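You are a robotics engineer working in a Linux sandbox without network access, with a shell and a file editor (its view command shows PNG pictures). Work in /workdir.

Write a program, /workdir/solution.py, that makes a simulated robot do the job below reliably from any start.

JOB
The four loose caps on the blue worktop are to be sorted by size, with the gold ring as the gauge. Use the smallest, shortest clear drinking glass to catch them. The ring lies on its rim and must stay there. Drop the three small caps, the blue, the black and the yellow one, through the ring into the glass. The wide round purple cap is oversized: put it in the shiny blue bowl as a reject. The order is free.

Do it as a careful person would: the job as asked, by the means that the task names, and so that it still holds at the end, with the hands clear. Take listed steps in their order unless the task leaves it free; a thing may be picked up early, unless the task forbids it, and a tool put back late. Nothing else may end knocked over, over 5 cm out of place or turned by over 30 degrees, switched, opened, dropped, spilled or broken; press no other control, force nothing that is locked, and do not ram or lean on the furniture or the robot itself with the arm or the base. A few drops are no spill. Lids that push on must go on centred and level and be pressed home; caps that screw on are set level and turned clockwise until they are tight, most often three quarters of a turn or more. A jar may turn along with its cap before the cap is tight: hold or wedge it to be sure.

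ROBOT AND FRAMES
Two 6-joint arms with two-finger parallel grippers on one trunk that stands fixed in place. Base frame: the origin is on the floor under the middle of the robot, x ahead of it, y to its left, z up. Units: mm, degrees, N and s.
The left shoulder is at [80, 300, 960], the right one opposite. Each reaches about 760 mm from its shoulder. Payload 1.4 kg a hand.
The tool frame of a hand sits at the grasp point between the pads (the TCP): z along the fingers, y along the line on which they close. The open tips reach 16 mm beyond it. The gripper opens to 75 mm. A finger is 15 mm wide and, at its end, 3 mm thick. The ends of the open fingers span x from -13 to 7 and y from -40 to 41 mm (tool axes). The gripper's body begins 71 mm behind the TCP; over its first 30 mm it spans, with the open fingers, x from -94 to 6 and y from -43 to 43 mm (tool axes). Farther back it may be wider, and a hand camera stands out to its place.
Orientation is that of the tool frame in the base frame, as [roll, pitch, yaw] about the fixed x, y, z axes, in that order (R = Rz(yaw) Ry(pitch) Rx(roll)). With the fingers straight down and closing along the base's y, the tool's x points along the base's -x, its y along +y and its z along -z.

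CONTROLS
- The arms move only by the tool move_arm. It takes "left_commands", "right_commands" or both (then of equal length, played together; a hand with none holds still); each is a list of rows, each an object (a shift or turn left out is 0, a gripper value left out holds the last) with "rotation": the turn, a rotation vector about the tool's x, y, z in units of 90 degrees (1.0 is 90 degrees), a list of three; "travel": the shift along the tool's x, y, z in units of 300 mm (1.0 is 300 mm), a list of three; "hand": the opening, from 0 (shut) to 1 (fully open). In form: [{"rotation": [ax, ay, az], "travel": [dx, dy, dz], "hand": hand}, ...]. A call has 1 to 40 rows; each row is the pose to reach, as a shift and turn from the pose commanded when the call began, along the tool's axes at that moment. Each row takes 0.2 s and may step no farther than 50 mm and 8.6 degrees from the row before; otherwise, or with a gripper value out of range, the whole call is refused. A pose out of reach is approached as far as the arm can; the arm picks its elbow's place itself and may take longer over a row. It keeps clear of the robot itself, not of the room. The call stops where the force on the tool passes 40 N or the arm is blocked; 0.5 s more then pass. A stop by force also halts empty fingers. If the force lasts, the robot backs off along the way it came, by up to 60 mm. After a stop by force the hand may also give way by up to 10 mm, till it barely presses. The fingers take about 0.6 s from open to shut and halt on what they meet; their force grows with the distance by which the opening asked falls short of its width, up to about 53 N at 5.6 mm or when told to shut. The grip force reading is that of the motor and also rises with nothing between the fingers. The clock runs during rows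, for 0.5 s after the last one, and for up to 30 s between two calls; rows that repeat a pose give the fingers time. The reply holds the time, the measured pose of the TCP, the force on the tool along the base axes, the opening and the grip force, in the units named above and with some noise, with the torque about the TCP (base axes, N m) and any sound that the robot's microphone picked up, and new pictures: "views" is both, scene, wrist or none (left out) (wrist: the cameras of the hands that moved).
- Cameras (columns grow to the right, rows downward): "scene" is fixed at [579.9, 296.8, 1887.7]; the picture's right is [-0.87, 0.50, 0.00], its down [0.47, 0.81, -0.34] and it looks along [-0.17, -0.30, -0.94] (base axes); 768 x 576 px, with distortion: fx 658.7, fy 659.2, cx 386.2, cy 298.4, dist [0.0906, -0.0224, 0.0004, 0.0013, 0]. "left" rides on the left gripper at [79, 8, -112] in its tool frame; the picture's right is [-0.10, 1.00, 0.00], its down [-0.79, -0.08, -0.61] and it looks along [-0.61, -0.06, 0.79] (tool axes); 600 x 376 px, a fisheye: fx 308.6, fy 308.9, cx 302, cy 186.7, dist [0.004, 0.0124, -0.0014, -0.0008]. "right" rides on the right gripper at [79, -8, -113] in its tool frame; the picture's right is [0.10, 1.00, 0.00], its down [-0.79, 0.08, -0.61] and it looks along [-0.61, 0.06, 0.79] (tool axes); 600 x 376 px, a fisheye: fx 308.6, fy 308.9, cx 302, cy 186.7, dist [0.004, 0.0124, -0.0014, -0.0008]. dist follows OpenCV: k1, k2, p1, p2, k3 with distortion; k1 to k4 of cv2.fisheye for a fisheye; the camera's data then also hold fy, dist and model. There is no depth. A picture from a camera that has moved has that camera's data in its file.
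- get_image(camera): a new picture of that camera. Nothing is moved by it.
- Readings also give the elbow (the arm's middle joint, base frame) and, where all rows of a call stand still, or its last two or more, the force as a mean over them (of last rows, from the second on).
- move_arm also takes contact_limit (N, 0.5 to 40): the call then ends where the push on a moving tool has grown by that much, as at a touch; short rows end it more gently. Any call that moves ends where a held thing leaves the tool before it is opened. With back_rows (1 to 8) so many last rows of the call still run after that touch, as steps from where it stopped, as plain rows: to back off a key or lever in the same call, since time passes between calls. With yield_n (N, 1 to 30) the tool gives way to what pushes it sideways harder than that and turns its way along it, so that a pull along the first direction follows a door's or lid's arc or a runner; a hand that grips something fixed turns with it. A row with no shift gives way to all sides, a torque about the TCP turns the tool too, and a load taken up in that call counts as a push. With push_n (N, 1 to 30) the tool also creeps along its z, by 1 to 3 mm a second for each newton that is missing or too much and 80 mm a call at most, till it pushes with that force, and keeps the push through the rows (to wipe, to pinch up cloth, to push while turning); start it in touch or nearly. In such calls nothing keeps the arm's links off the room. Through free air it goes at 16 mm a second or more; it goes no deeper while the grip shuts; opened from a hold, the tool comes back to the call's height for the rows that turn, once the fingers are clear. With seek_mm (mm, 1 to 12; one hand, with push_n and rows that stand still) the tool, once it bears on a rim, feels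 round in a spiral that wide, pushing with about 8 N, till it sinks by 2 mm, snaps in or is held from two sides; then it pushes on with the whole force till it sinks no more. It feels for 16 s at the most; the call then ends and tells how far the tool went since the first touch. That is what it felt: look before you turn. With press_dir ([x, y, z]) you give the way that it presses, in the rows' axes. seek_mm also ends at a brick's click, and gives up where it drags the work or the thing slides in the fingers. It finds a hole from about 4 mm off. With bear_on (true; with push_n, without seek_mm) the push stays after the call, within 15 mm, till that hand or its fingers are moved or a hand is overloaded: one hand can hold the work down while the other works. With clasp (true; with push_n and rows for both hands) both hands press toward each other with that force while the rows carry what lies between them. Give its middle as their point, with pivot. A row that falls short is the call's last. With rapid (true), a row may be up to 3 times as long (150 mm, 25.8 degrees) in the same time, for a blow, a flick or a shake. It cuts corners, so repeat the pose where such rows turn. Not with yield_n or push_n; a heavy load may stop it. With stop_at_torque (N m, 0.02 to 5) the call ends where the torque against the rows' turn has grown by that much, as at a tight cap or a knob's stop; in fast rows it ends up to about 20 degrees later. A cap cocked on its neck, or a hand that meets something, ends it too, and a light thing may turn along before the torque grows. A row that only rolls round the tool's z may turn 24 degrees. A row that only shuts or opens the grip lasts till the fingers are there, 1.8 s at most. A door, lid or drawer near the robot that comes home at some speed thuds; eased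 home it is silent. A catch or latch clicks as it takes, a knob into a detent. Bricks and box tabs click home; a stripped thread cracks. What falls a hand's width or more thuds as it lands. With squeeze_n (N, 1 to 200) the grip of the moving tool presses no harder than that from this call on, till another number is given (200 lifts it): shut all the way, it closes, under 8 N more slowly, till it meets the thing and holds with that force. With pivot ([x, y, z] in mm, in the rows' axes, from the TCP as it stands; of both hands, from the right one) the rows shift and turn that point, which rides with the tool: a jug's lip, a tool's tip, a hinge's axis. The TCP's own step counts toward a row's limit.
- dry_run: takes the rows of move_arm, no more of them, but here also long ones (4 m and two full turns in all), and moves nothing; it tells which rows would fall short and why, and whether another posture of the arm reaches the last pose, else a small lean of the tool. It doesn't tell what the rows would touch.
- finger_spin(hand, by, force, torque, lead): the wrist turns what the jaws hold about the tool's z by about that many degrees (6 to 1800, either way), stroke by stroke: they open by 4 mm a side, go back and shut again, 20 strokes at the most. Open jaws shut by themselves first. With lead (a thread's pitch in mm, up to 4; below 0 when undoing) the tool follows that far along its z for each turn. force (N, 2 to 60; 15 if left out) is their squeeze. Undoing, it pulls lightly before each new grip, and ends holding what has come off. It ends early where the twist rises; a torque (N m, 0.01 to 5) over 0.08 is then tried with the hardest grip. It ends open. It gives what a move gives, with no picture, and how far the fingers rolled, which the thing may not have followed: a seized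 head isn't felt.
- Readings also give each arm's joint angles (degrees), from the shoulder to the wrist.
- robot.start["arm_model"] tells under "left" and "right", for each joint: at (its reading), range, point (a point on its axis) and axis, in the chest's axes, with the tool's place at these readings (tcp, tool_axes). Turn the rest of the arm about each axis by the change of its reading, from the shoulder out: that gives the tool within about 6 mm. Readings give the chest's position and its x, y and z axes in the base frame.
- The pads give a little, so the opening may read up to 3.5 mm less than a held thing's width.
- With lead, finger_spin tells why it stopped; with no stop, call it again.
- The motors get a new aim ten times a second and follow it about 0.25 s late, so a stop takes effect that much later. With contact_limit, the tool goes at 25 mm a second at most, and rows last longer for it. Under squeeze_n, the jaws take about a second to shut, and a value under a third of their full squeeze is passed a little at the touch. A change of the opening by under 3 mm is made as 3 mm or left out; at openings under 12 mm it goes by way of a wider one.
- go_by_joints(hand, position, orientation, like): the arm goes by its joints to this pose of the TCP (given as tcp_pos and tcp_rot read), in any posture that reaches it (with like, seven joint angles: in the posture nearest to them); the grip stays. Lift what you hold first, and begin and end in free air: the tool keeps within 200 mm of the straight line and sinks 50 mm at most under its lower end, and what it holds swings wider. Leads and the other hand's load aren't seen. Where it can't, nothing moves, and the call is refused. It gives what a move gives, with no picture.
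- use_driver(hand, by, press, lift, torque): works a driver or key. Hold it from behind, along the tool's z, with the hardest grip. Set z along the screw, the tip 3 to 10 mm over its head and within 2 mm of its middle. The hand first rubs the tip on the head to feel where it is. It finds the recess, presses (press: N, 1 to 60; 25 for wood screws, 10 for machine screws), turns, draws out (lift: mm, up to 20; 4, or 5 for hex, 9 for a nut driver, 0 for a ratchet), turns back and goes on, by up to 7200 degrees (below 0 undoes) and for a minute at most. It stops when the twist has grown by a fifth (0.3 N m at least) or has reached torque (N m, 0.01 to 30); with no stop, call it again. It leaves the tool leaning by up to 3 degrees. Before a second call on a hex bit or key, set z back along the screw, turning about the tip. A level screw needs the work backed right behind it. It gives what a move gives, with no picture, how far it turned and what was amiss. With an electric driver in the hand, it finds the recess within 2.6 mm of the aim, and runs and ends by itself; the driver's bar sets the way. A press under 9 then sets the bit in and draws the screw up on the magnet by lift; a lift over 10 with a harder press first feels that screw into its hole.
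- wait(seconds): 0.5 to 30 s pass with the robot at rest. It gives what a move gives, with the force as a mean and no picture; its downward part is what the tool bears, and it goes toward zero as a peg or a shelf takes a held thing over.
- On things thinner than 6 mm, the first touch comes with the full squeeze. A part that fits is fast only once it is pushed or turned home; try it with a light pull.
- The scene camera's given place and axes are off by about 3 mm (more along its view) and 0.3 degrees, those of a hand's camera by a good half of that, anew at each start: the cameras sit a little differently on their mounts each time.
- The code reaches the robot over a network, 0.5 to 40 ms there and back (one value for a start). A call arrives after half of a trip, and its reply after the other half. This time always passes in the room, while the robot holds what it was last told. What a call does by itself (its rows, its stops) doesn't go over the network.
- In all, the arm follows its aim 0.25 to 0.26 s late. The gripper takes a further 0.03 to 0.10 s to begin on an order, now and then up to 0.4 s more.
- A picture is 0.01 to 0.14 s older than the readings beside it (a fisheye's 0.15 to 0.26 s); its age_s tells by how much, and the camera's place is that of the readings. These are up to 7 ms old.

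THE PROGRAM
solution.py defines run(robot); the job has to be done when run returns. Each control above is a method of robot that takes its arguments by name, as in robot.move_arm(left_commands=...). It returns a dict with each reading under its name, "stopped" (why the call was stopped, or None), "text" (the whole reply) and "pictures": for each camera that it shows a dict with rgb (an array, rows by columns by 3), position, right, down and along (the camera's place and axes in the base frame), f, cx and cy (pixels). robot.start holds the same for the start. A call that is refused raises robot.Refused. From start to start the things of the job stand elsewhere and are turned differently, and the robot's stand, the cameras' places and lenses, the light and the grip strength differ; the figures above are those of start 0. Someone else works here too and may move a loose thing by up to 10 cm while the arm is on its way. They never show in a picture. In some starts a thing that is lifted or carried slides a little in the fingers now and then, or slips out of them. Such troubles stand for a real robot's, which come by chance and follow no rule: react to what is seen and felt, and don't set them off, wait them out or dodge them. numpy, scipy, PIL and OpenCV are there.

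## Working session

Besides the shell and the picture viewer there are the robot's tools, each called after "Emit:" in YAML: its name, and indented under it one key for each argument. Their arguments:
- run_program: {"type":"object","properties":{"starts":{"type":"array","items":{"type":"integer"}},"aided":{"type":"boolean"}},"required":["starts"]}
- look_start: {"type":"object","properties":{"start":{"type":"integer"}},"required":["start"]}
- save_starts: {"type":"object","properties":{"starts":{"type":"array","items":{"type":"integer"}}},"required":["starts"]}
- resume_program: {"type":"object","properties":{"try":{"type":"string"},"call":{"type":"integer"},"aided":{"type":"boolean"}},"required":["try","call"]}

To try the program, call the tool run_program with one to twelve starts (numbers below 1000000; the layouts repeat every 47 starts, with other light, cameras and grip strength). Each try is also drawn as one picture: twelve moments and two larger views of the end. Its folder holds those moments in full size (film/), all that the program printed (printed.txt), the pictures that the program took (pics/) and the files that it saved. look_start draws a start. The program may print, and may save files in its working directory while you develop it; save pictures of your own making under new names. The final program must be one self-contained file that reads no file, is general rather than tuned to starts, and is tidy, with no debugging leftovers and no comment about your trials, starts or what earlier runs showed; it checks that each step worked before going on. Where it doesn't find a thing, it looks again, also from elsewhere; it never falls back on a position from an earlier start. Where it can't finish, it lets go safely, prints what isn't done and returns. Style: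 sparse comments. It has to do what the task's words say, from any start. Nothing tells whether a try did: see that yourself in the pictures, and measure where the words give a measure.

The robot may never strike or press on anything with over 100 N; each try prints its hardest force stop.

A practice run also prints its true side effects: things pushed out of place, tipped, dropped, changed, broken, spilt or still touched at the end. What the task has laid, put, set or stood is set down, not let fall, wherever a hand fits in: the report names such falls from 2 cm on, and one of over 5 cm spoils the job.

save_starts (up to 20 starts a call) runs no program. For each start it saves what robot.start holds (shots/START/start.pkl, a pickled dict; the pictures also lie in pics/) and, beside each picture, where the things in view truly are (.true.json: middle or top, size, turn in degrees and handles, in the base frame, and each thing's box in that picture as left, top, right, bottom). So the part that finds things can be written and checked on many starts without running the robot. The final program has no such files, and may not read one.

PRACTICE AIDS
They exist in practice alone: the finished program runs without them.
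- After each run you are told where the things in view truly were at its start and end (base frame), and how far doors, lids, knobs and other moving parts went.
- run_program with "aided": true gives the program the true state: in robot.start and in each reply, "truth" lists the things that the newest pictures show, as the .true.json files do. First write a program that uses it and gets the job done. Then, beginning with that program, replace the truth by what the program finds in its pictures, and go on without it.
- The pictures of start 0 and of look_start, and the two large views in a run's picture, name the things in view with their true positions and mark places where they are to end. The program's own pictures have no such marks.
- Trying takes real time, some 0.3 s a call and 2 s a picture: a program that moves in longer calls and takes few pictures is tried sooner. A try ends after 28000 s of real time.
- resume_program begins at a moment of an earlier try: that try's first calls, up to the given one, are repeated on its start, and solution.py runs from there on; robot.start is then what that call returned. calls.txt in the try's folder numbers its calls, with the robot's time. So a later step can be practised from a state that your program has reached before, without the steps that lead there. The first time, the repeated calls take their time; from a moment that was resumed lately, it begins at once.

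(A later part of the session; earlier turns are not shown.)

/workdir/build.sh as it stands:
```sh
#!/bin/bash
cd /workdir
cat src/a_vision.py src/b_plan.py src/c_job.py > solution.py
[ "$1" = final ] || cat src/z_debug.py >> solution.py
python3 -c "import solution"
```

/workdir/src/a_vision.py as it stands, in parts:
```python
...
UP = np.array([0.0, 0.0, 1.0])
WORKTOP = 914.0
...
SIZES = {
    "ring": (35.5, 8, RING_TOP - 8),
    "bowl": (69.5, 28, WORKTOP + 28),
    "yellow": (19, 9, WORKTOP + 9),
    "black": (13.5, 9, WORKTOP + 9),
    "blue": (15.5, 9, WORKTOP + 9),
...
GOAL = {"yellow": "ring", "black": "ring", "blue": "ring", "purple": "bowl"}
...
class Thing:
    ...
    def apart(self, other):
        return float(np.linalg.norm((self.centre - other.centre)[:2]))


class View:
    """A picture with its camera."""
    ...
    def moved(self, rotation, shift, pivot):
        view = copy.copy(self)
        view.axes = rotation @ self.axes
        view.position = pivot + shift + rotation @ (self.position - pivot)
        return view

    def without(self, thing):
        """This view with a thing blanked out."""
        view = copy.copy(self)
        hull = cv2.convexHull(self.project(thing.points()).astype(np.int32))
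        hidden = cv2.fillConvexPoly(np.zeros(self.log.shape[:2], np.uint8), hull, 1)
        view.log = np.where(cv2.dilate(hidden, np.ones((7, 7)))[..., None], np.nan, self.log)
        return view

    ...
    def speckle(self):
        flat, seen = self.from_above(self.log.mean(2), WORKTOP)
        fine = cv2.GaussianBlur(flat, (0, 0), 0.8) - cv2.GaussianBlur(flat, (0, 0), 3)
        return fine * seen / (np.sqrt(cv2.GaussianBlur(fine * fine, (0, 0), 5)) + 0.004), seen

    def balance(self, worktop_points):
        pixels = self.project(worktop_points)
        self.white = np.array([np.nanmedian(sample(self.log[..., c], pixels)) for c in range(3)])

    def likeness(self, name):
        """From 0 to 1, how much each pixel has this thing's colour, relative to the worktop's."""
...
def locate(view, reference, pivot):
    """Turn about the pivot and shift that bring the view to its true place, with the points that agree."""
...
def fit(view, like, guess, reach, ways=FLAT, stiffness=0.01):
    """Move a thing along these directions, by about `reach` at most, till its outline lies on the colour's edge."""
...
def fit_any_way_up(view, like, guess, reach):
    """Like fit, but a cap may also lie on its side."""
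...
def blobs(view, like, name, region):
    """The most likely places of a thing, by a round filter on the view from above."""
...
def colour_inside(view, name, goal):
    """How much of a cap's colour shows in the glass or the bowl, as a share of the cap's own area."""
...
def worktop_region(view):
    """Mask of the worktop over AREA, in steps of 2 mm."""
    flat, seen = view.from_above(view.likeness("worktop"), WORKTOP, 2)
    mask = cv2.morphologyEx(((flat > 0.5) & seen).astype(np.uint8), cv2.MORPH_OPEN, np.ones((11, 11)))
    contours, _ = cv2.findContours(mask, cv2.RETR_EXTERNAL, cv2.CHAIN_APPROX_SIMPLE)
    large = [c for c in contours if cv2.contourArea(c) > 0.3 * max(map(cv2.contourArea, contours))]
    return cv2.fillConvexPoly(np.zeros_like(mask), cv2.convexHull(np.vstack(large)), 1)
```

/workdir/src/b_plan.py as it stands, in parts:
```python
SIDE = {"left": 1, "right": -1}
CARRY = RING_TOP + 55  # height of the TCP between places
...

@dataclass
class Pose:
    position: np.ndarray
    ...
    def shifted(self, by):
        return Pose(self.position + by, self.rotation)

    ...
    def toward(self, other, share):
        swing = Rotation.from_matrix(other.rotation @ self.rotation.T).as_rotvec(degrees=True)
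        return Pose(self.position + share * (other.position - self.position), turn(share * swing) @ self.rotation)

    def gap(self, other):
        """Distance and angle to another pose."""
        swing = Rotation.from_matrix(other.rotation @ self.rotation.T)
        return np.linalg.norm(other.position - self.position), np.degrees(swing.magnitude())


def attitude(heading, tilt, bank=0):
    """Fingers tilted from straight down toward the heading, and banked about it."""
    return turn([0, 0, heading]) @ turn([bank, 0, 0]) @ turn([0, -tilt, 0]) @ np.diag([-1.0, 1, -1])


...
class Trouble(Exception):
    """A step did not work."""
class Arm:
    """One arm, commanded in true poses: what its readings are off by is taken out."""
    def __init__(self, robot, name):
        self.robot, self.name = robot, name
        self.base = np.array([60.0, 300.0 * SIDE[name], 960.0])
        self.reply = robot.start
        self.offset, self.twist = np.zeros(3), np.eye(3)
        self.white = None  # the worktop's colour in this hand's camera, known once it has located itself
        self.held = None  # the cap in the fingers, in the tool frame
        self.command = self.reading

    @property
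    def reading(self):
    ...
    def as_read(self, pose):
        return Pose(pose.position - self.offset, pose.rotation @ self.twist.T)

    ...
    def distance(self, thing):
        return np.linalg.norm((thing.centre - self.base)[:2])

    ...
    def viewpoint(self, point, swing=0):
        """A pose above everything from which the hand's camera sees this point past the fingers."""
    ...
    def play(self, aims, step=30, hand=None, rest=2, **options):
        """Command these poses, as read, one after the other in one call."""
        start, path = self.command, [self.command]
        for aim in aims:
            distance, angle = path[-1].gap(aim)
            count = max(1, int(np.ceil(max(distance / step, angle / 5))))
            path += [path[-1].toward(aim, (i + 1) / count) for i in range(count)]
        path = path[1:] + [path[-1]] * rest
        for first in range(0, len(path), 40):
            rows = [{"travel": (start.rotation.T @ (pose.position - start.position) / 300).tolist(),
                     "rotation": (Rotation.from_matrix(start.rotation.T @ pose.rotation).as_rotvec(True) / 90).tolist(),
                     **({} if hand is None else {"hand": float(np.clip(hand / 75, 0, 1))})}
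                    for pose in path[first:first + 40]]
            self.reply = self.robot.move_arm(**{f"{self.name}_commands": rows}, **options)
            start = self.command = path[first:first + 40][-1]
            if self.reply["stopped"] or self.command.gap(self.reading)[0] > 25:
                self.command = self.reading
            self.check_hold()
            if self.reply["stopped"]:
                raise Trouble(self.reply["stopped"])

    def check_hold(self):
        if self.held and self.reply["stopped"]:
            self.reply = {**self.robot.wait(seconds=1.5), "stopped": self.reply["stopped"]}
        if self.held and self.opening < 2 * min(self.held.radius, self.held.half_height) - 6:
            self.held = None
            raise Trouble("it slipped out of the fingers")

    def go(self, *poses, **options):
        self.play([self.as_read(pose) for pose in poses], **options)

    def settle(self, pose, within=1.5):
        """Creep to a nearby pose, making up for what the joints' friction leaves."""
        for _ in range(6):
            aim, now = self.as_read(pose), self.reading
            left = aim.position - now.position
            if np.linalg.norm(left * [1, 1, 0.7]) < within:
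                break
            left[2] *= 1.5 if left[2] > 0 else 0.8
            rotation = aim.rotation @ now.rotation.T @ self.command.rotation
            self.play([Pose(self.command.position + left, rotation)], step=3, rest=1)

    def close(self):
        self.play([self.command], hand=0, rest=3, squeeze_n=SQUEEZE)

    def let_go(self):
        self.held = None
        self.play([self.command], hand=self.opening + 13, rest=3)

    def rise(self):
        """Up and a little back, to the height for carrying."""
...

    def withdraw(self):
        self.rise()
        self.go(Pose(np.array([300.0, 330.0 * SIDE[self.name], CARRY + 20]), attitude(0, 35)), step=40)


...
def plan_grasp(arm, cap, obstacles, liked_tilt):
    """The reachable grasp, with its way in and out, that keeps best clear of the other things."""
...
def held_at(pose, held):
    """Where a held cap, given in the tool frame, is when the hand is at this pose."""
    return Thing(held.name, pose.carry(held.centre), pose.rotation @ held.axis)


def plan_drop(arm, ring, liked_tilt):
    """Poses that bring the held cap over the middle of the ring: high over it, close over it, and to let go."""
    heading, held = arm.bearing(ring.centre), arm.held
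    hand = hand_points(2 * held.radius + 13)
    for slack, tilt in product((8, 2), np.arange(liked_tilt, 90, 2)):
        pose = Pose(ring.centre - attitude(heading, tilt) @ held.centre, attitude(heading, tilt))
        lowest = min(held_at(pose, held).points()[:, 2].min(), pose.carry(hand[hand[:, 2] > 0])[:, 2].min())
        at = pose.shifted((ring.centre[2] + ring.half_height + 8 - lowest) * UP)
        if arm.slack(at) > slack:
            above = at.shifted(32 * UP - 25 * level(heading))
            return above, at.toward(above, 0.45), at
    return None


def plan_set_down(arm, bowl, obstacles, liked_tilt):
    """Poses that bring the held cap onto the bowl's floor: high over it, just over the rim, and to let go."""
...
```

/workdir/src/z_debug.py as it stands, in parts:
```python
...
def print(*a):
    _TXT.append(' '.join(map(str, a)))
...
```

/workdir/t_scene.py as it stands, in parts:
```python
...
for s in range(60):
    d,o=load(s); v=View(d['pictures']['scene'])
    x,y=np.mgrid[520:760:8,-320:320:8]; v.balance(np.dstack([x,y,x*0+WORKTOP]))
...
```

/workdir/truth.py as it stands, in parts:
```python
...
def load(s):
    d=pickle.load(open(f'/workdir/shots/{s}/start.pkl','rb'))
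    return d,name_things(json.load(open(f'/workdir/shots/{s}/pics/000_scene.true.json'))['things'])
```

```bash
cd /workdir && ls runs/010_start1 && cat runs/010_start1/printed.txt | head -40; grep -h "   <" runs/00[89]*/log.txt | grep -v thud | head; cat runs/009_start45/log.txt | head -60
```

```text
calls.txt
film
film.png
pics
printed.txt
solution.py
parked [-0.1  0.3  0.2]
[ 0.8 -0.5 83.2] ['right hand out of reach, approached as far as the arm can: row 4 (row 4: joint 4 at its end (1 is at the shoulder); short by 28.0 mm and 0.0 degrees)']
[   1.2   -1.8 -111.7] []
by joints [-1.1  0.2 -1.9] 1.0 [-9.3, -23.5, 0.0, 100.5, 68.4, 84.8, -7.7]
[ -1.5  -0.8 -58.1] []
[-1.2  0.1 -1.8] []
by joints [-0.3 -0.2 -1.3] 0.7000000000000011 None
[  0.   -0.4 -59.7] []
[ 1.2 -0.2 -2.8] []
by joints [-0.2 -0.1 -1.7] 0.6999999999999993 None
   < 107 move_arm ['left hand out of reach, approached as far as the arm can: row 3 (row 3: joint 4 at its end (1 is at the shoulder); short by 9.0 mm and 0.0 degrees)'] >
   < 114 move_arm ['left hand out of reach, approached as far as the arm can: row 4 (row 4: joint 4 at its end (1 is at the shoulder); short by 9.0 mm and 0.0 degrees)'] >
   < 121 move_arm ['left hand out of reach, approached as far as the arm can: row 3 (row 3: joint 4 at its end (1 is at the shoulder); short by 19.0 mm and 1.0 degrees)'] >
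   < 128 move_arm ['left hand out of reach, approached as far as the arm can: row 3 (row 3: joint 4 at its end (1 is at the shoulder); short by 21.0 mm and 1.0 degrees)'] >
      TRUE blue [640.0, -140.0, 923.0] 0
      TRUE black [560.0, -150.0, 923.0] 0
      TRUE yellow [590.0, -220.0, 923.0] 0
      TRUE purple [550.0, 90.0, 934.0] 0
      TRUE ring [516.0, -7.0, 1012.0] 0
      TRUE bowl [580.0, 210.0, 942.0] 0
      TRUE tumbler [650.0, -350.0, 994.0] 0
      TRUE glass [516.0, -7.0, 959.0] 0
pic 0 call 7 scene
  detect ring [ 519.4   -6.  1012. ] s=0.98 
  detect bowl [582.3 210.2 942. ] s=0.69 
  detect yellow [ 593.4 -218.8  923. ] s=1.00 
  detect black [ 563.6 -149.   923. ] s=0.99 
  detect blue [ 643.7 -138.   923. ] s=1.00 
  detect purple [553.4  92.5 934. ] s=0.99 
pic 1 call 9 right  n=1057 off [1.4 2.1 3.3] at [ 460. -238. 1100.] tilt 26 w 75.0
  detect yellow [ 594.  -218.9  923. ] s=1.00 [ 0.7 -0.1  0. ]
  grasp yellow (44, 78, 22)
pic 2 call 11 right  n=704 off [0.8 0.1 3.4] at [ 566. -225.  985.] tilt 43 w 58.9
  fit yellow [-0.3  0.1  0. ] s=0.99
  settled [-0.2 -0.2 -2.2] call 14
  settled [-0.2  0.2 -2. ] call 17
  closed 38.2 26.4
      TRUE yellow [507.0, -9.0, 1067.0] 0
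pic 3 call 22 right  n=395 off [-1.1  3.2  2.7] at [ 503.  -11. 1078.] tilt 44 w 38.2
  detect ring [ 519.2   -5.2 1012. ] s=0.94 [-0.2  0.9  0. ]
  plan (44, 33, array([ 0.,  0., 25.]))
      TRUE yellow [504.0, -11.0, 1055.0] 1
pic 4 call 24 right  n=363 off [-2.1  4.5  2.6] at [ 500.  -14. 1065.] tilt 44 w 38.2
  fit ring [0. 0. 0.] s=0.96
  fit yellow [ 0.1  0.1 -0. ] s=0.49
  settled [0.7 0.1 1. ] call 26
  settled [ 0.1  0.5 -1.3] call 27
   < 28 move_arm ['heard: thud'] >
      TRUE yellow [516.0, -7.0, 930.0] 0
pic 5 call 31 right  n=732 off [-1.5  4.7  1.7] at [ 421.  -69. 1088.] tilt 27 w 51.1
  inside yellow 0.98
pic 6 call 33 scene
pic 7 call 35 right  n=973 off [0.5 2.9 2.9] at [ 436. -192. 1098.] tilt 25 w 51.1
  detect black [ 563.6 -149.4  923. ] s=0.93 [ 0.1 -0.5  0. ]
  grasp black (44, 79, 55)
pic 8 call 37 right  n=661 off [-0.1  1.4  2.8] at [ 538. -159.  984.] tilt 43 w 48.1
  fit black [-0.4  0.3  0. ] s=0.93
  settled [-0.6 -0.5  1.5] call 39
  settled [0.7 0.5 1.4] call 41
  closed 26.8 20.8
      TRUE black [508.0, -10.0, 1065.0] 0
pic 9 call 46 right  n=387 off [-1.1  2.6  2.5] at [ 504.  -13. 1077.] tilt 44 w 26.8
  detect ring [ 519.1   -5.3 1012. ] s=0.93 [-0.4  0.8  0. ]
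  plan (44, 30, array([ 0.,  0., 25.]))
      TRUE black [505.0, -12.0, 1058.0] 0
pic 10 call 48 right  n=360 off [-1.5  3.9  2.9] at [ 501.  -14. 1070.] tilt 45 w 26.8
  fit ring [0.  0.1 0.1] s=0.94
  fit black [0.4 0.3 0.8] s=0.57
  settled [-0.8  0.4  2.5] call 49
  settled [ 0.4  0.2 -1. ] call 51
   < 52 move_arm ['heard: thud'] >
      TRUE black [516.0, -7.0, 948.0] 0
pic 11 call 55 right  n=759 off [-1.4  4.8  2. ] at [ 421.  -68. 1088.] tilt 27 w 39.8
  inside black 1.27
```

```bash
cd /workdir && cp -r src src_v2 && python3 - <<'EOF'
import re
p='src/b_plan.py'; s=open(p).read()

s=s.replace('''        self.held = None  # the cap in the fingers, in the tool frame
        self.command = self.reading
''','''        self.held = None  # the cap in the fingers, in the tool frame
        self.grasp = None  # how it was taken
        self.command = self.reading
''')

s=s.replace('''            if self.reply["stopped"] or self.command.gap(self.reading)[0] > 25:
''','''            if self.reply["stopped"] or "out of reach" in self.reply["text"] or start.gap(self.reading)[0] > 25:
''')

old=s[s.index('    def settle('):s.index('    def close(')]
new='''    def settle(self, pose, within=1.5):
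        """Creep to a nearby pose, making up for what the joints' friction leaves. Gives what is left to go."""
        aim = self.as_read(pose)
        for _ in range(7):
            now = self.reading
            left = aim.position - now.position
            height_good = -within < left[2] < within + 1
            if height_good and np.hypot(*left[:2]) < within:
                break
            left[2] *= 0 if height_good else 0.85
            lead = np.clip(self.command.position + left - aim.position, -20, 20)
            rotation = aim.rotation @ now.rotation.T @ self.command.rotation
            self.play([Pose(aim.position + lead, rotation)], step=max(3, np.linalg.norm(left) / 4), rest=1)
        return aim.position - self.reading.position

'''
s=s.replace(old,new)

old=s[s.index('    def withdraw('):s.index('@dataclass\nclass Grasp')]
new='''    def put_back(self):
        self.rise()
        self.go(self.grasp.above, self.grasp.hover)
        self.settle(self.grasp.at.shifted(3 * UP), within=3)
        self.let_go()

    def withdraw(self):
        """Out of the scene camera's way. The last move, by the joints, clears any drift of the commanded pose."""
        park = Pose(np.array([300.0, 330.0 * SIDE[self.name], CARRY + 20]), attitude(0, 35))
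        self.rise()
        self.go(park, step=40, rest=0)
        aim = self.as_read(park)
        self.reply = self.robot.go_by_joints(
            hand=self.name, position=aim.position.tolist(), like=list(self.reply[f"{self.name}_joint angles"]),
            orientation=Rotation.from_matrix(aim.rotation).as_euler("xyz", degrees=True).tolist())
        self.command = self.reading if self.reply["stopped"] else aim


'''
s=s.replace(old,new)
s=s.replace("return above, at.toward(above, 0.45), at","return above, at.toward(above, 0.25), at")
open(p,'w').write(s)
EOF
cat > src/c_job.py <<'EOF'


LIKELY = {"ring": 0.5, "bowl": 0.42, "yellow": 0.5, "black": 0.65, "blue": 0.72, "purple": 0.62}
SEARCH = [("right", 600, -130), ("left", 600, 130), ("right", 620, -300), ("left", 620, 300),
          ("right", 540, 20), ("left", 540, -20)]
TRIES = 6


class Job:
    def __init__(self, robot):
        self.robot = robot
        self.arms = {name: Arm(robot, name) for name in SIDE}
        self.things = {}  # where each thing was last seen
        self.mistaken = []  # finds that a closer look did not bear out
        self.done = set()
        self.reference = self.region = None

    def scene(self):
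        view = View(self.robot.get_image(camera="scene")["pictures"]["scene"])
        x, y = np.mgrid[520:760:8, -320:320:8]
        view.balance(np.dstack([x, y, np.full(x.shape, WORKTOP)]))
        if self.reference is None:
            self.reference, self.region = view.speckle()[0], worktop_region(view)
        return view

    def look(self, arm):
        """A picture from the hand, which also brings what is known of its true pose up to date."""
        arm.reply = self.robot.get_image(camera=arm.name)
        view, reading, pose = View(arm.reply["pictures"][arm.name]), arm.reading, arm.pose
        arm.check_hold()
        view = view.moved(pose.rotation @ reading.rotation.T, arm.offset, reading.position)
        found = locate(view, self.reference, pose.position)
        if found:
            rotation, shift, points = found
            view = view.moved(rotation, shift, pose.position)
            view.balance(points)
            arm.offset, arm.twist = arm.offset + shift, reading.rotation.T @ rotation @ pose.rotation
            arm.white, view.located = view.white, True
        elif arm.white is not None:
            view.white = arm.white
        return view

    def look_past(self, arm):
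        """Like look, with the held cap blanked out."""
        view = self.look(arm)
        return view.without(held_at(arm.pose, arm.held)) if arm.held else view

    def detect(self, view, name):
        """The best find of a thing in a picture, or None."""
        like, known = view.likeness(name), self.things.get(name)
        guesses = blobs(view, like, name, self.region) + ([known] if known else [])
        finds = [fit_any_way_up(view, like, guess, 7) for guess in guesses]
        near = known or self.things.get(GOAL.get(name))

        def merit(find):
            doubts = sum(wrong.name == name and wrong.apart(find) < 10 for wrong in self.mistaken)
            return find.score - 0.3 * doubts * (not view.fisheye) - (0.0005 * find.apart(near) if near else 0)

        others = [thing for thing in self.things.values() if thing.name != name and thing.name not in GOAL]
        finds = [find for find in finds if find.score > LIKELY[name] and merit(find) > LIKELY[name] - 0.15
                 and all(find.apart(other) > other.radius for other in others)]
        return max(finds, key=merit, default=None)

    def survey(self, wanted):
        """Find the things from above; for wanted ones that don't show there, look from the hands."""
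        view = self.scene()
        holding = [arm for arm in self.arms.values() if arm.held]
        for name in SIZES:
            if name not in self.done and all(arm.held.name != name for arm in holding):
                find, known = self.detect(view, name), self.things.get(name)
                if find and (not known or find.apart(known) < 15 or find.score > min(LIKELY[name] + 0.23, 0.88)):
                    self.things[name] = find
        for side, x, y in SEARCH:
            arm, missing = self.arms[side], [name for name in wanted if name not in self.things]
            if missing and (arm.held or not holding):
                arm.go(arm.viewpoint(np.array([x, y, WORKTOP])), step=40)
                view = self.look_past(arm)
                for name in missing:
                    if view.located and (find := self.detect(view, name)):
                        self.things[name] = find
                if not arm.held:
                    arm.withdraw()

    def confirm(self, arm, name):
        """Look at a thing from the hand and tell where it is now."""
        known = self.things[name]
        for swing in (0, 14, -14):
            arm.go(arm.viewpoint(known.centre, swing), step=40)
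            view = self.look_past(arm)
            if view.located and (find := self.detect(view, name)):
                self.things[name] = find
                if find.apart(known) < 25:
                    return find
                known = find
        self.mistaken.append(self.things.pop(name))
        raise Trouble(f"the {name} is not where it was seen")

    def obstacles(self, name):
        return [thing for thing in self.things.values() if thing.name != name]

    def grasp_for(self, arm, cap):
        # A far goal is only reached with the fingers leaning well forward, so the cap is taken that way.
        tilt = np.interp(arm.distance(self.things[GOAL[cap.name]]), [640, 700], [44, 53])
        return plan_grasp(arm, cap, self.obstacles(cap.name), tilt)

    def choose_arm(self, name):
        ends = [self.things[end] for end in (name, GOAL[name]) if end in self.things]
        arms = sorted(self.arms.values(), key=lambda arm: sum(map(arm.distance, ends)))
        return next((arm for arm in arms if name in self.things and self.grasp_for(arm, ends[0])), arms[0])

    def pick(self, arm, name):
        cap = self.confirm(arm, name)
        grasp = self.grasp_for(arm, cap)
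        if grasp is None:
            raise Trouble("there is no room to grip it")
        arm.go(grasp.above, grasp.hover, hand=grasp.opening)
        view = self.look(arm)
        seen = fit(view, view.likeness(name), cap, 6)
        if seen.score < 0.55 or seen.apart(cap) > 7:
            raise Trouble("it has moved")
        grasp.at = grasp.at.shifted(seen.centre - cap.centre)
        arm.settle(grasp.at.toward(grasp.hover, 0.2), within=3)
        left, pose = arm.settle(grasp.at), arm.pose
        if np.linalg.norm(left) < 7:
            arm.close()
        if abs(arm.opening - grasp.width) > 5:
            arm.play([arm.command], hand=grasp.opening, rest=3)
            arm.go(grasp.hover, grasp.above)
            raise Trouble("the grip missed it")
        arm.held = Thing(name, (seen.centre - pose.position) @ pose.rotation * [1, 0, 1], cap.axis @ pose.rotation)
        arm.grasp = grasp
        del self.things[name]
        arm.go(grasp.hover, step=20, rest=0)
        arm.go(grasp.above)

    def release(self, arm):
        """Let the held cap go over the middle of the ring, or on the floor of the bowl."""
        name, tilt = arm.held.name, arm.grasp.tilt
        goal = self.confirm(arm, GOAL[name])
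        poses = (plan_drop(arm, goal, tilt) if goal.name == "ring"
                 else plan_set_down(arm, goal, self.obstacles(goal.name), tilt))
        if poses is None:
            raise Trouble(f"the {goal.name} is out of reach")
        above, near, at = poses
        arm.go(above, near.toward(above, 0.4), step=20, rest=0)
        arm.settle(near, within=3)
        view, pose = self.look(arm), arm.pose
        expected = held_at(pose, arm.held)
        seen = fit(view, view.without(expected).likeness(goal.name), goal, 8, np.eye(3), 30 if view.located else 2)
        if seen.score < 0.35 or seen.apart(goal) > 10:
            arm.go(above, step=20)
            raise Trouble(f"the {goal.name} has moved")
        cap = fit(view, view.likeness(name), expected, 6, pose.rotation.T[[0, 2]], 2)
        slide = np.minimum(cap.centre - expected.centre, [np.inf, np.inf, 0]) * (cap.score > 0.35)
        at = at.shifted(seen.centre - goal.centre - slide)
        if goal.name == "bowl":
            arm.settle(at.toward(near, 0.25), within=3)
        missed = np.hypot(*arm.settle(at)[:2]) > 5
        if not missed:
            arm.let_go()
        arm.go(near, above, step=20)
        if missed:
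            raise Trouble(f"the hand did not get over the {goal.name}")

    def deliver(self, arm):
        """Release the held cap at its goal; where that fails, look for the goal anew."""
        name = arm.held.name
        for tries_left in (3, 2, 1, 0):
            try:
                return self.release(arm)
            except Trouble as trouble:
                if not arm.held or not tries_left:
                    raise
                print(f"Trouble with the {name} cap: {trouble}")
            arm.rise()
            arm.go(arm.grasp.above)
            self.survey([GOAL[name]])
            if GOAL[name] not in self.things:
                raise Trouble(f"the {GOAL[name]} is not to be seen")

    def check_arrival(self, arm, name):
        goal = self.things[GOAL[name]]
        for swing in (0, 25, -25):
            arm.go(arm.viewpoint(np.r_[goal.centre[:2], WORKTOP + 45], swing))
            if colour_inside(self.look(arm), name, goal) > 0.28:
                return self.done.add(name)
        raise Trouble("it does not show in its place")

    def sort(self, name):
        """One try at bringing a cap to its place."""
        self.survey([name, GOAL[name]])
        if GOAL[name] not in self.things:
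            raise Trouble(f"the {GOAL[name]} is not to be seen")
        arm = self.choose_arm(name)
        if name in self.things:
            self.pick(arm, name)
            self.deliver(arm)
        self.check_arrival(arm, name)

    def clear_hands(self):
        for arm in self.arms.values():
            for _ in range(3):
                try:
                    if arm.held:
                        arm.put_back()
                    if not arm.parked:
                        arm.withdraw()
                except (Trouble, self.robot.Refused) as trouble:
                    print(f"Trouble with the {arm.name} arm: {trouble}")

    def work(self):
        """Sort the caps, and tell what is not done."""
        self.clear_hands()
        for name in [*GOAL] * TRIES:
            if name not in self.done:
                try:
                    self.sort(name)
                except (Trouble, self.robot.Refused) as trouble:
                    print(f"Trouble with the {name} cap: {trouble}")
                self.clear_hands()
        left = [f"the {name} cap is not in its place" for name in GOAL if name not in self.done]
        if not self.detect(self.scene(), "ring"):
            left.append("the ring does not show on the glass")
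        return left


def run(robot):
    left = Job(robot).work()
    print("Not done: " + "; ".join(left) if left else "All four caps are sorted.")
EOF
python3 - <<'EOF'
p='/workdir/src/b_plan.py'; s=open(p).read()
s=s.replace('''        self.grasp = None  # how it was taken
''','''        self.grasp = None  # how it was taken
        self.parked = False
''')
s=s.replace('''        start, path = self.command, [self.command]
''','''        start, path, self.parked = self.command, [self.command], False
''')
s=s.replace('''        self.command = self.reading if self.reply["stopped"] else aim
''','''        self.parked = not self.reply["stopped"]
        self.command = aim if self.parked else self.reading
''')
open(p,'w').write(s)
EOF
./build.sh; python3 - <<'EOF'
import pickle
d=pickle.load(open('/workdir/shots/1/start.pkl','rb')); print(d.keys())
EOF
cat runs/009_start45/calls.txt | head -12
```

```text
dict_keys(['stopped', 'text', 'clock', 'left_tcp_pos', 'left_tcp_rot', 'left_contact_force', 'left_wrist_torque', 'left_grip_width', 'left_grip_force', 'left_joint angles', 'left_elbow', 'right_tcp_pos', 'right_tcp_rot', 'right_contact_force', 'right_wrist_torque', 'right_grip_width', 'right_grip_force', 'right_joint angles', 'right_elbow', 'chest position', 'chest axes', 'pictures', 'arm_model'])
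1 1.2 s move_arm
2 3.1 s move_arm
3 5.0 s move_arm
4 6.2 s move_arm
5 8.1 s move_arm
6 10.0 s move_arm
7 10.0 s get_image
8 12.9 s move_arm
9 12.9 s get_image
10 17.8 s move_arm
11 17.8 s get_image
12 20.7 s move_arm
```

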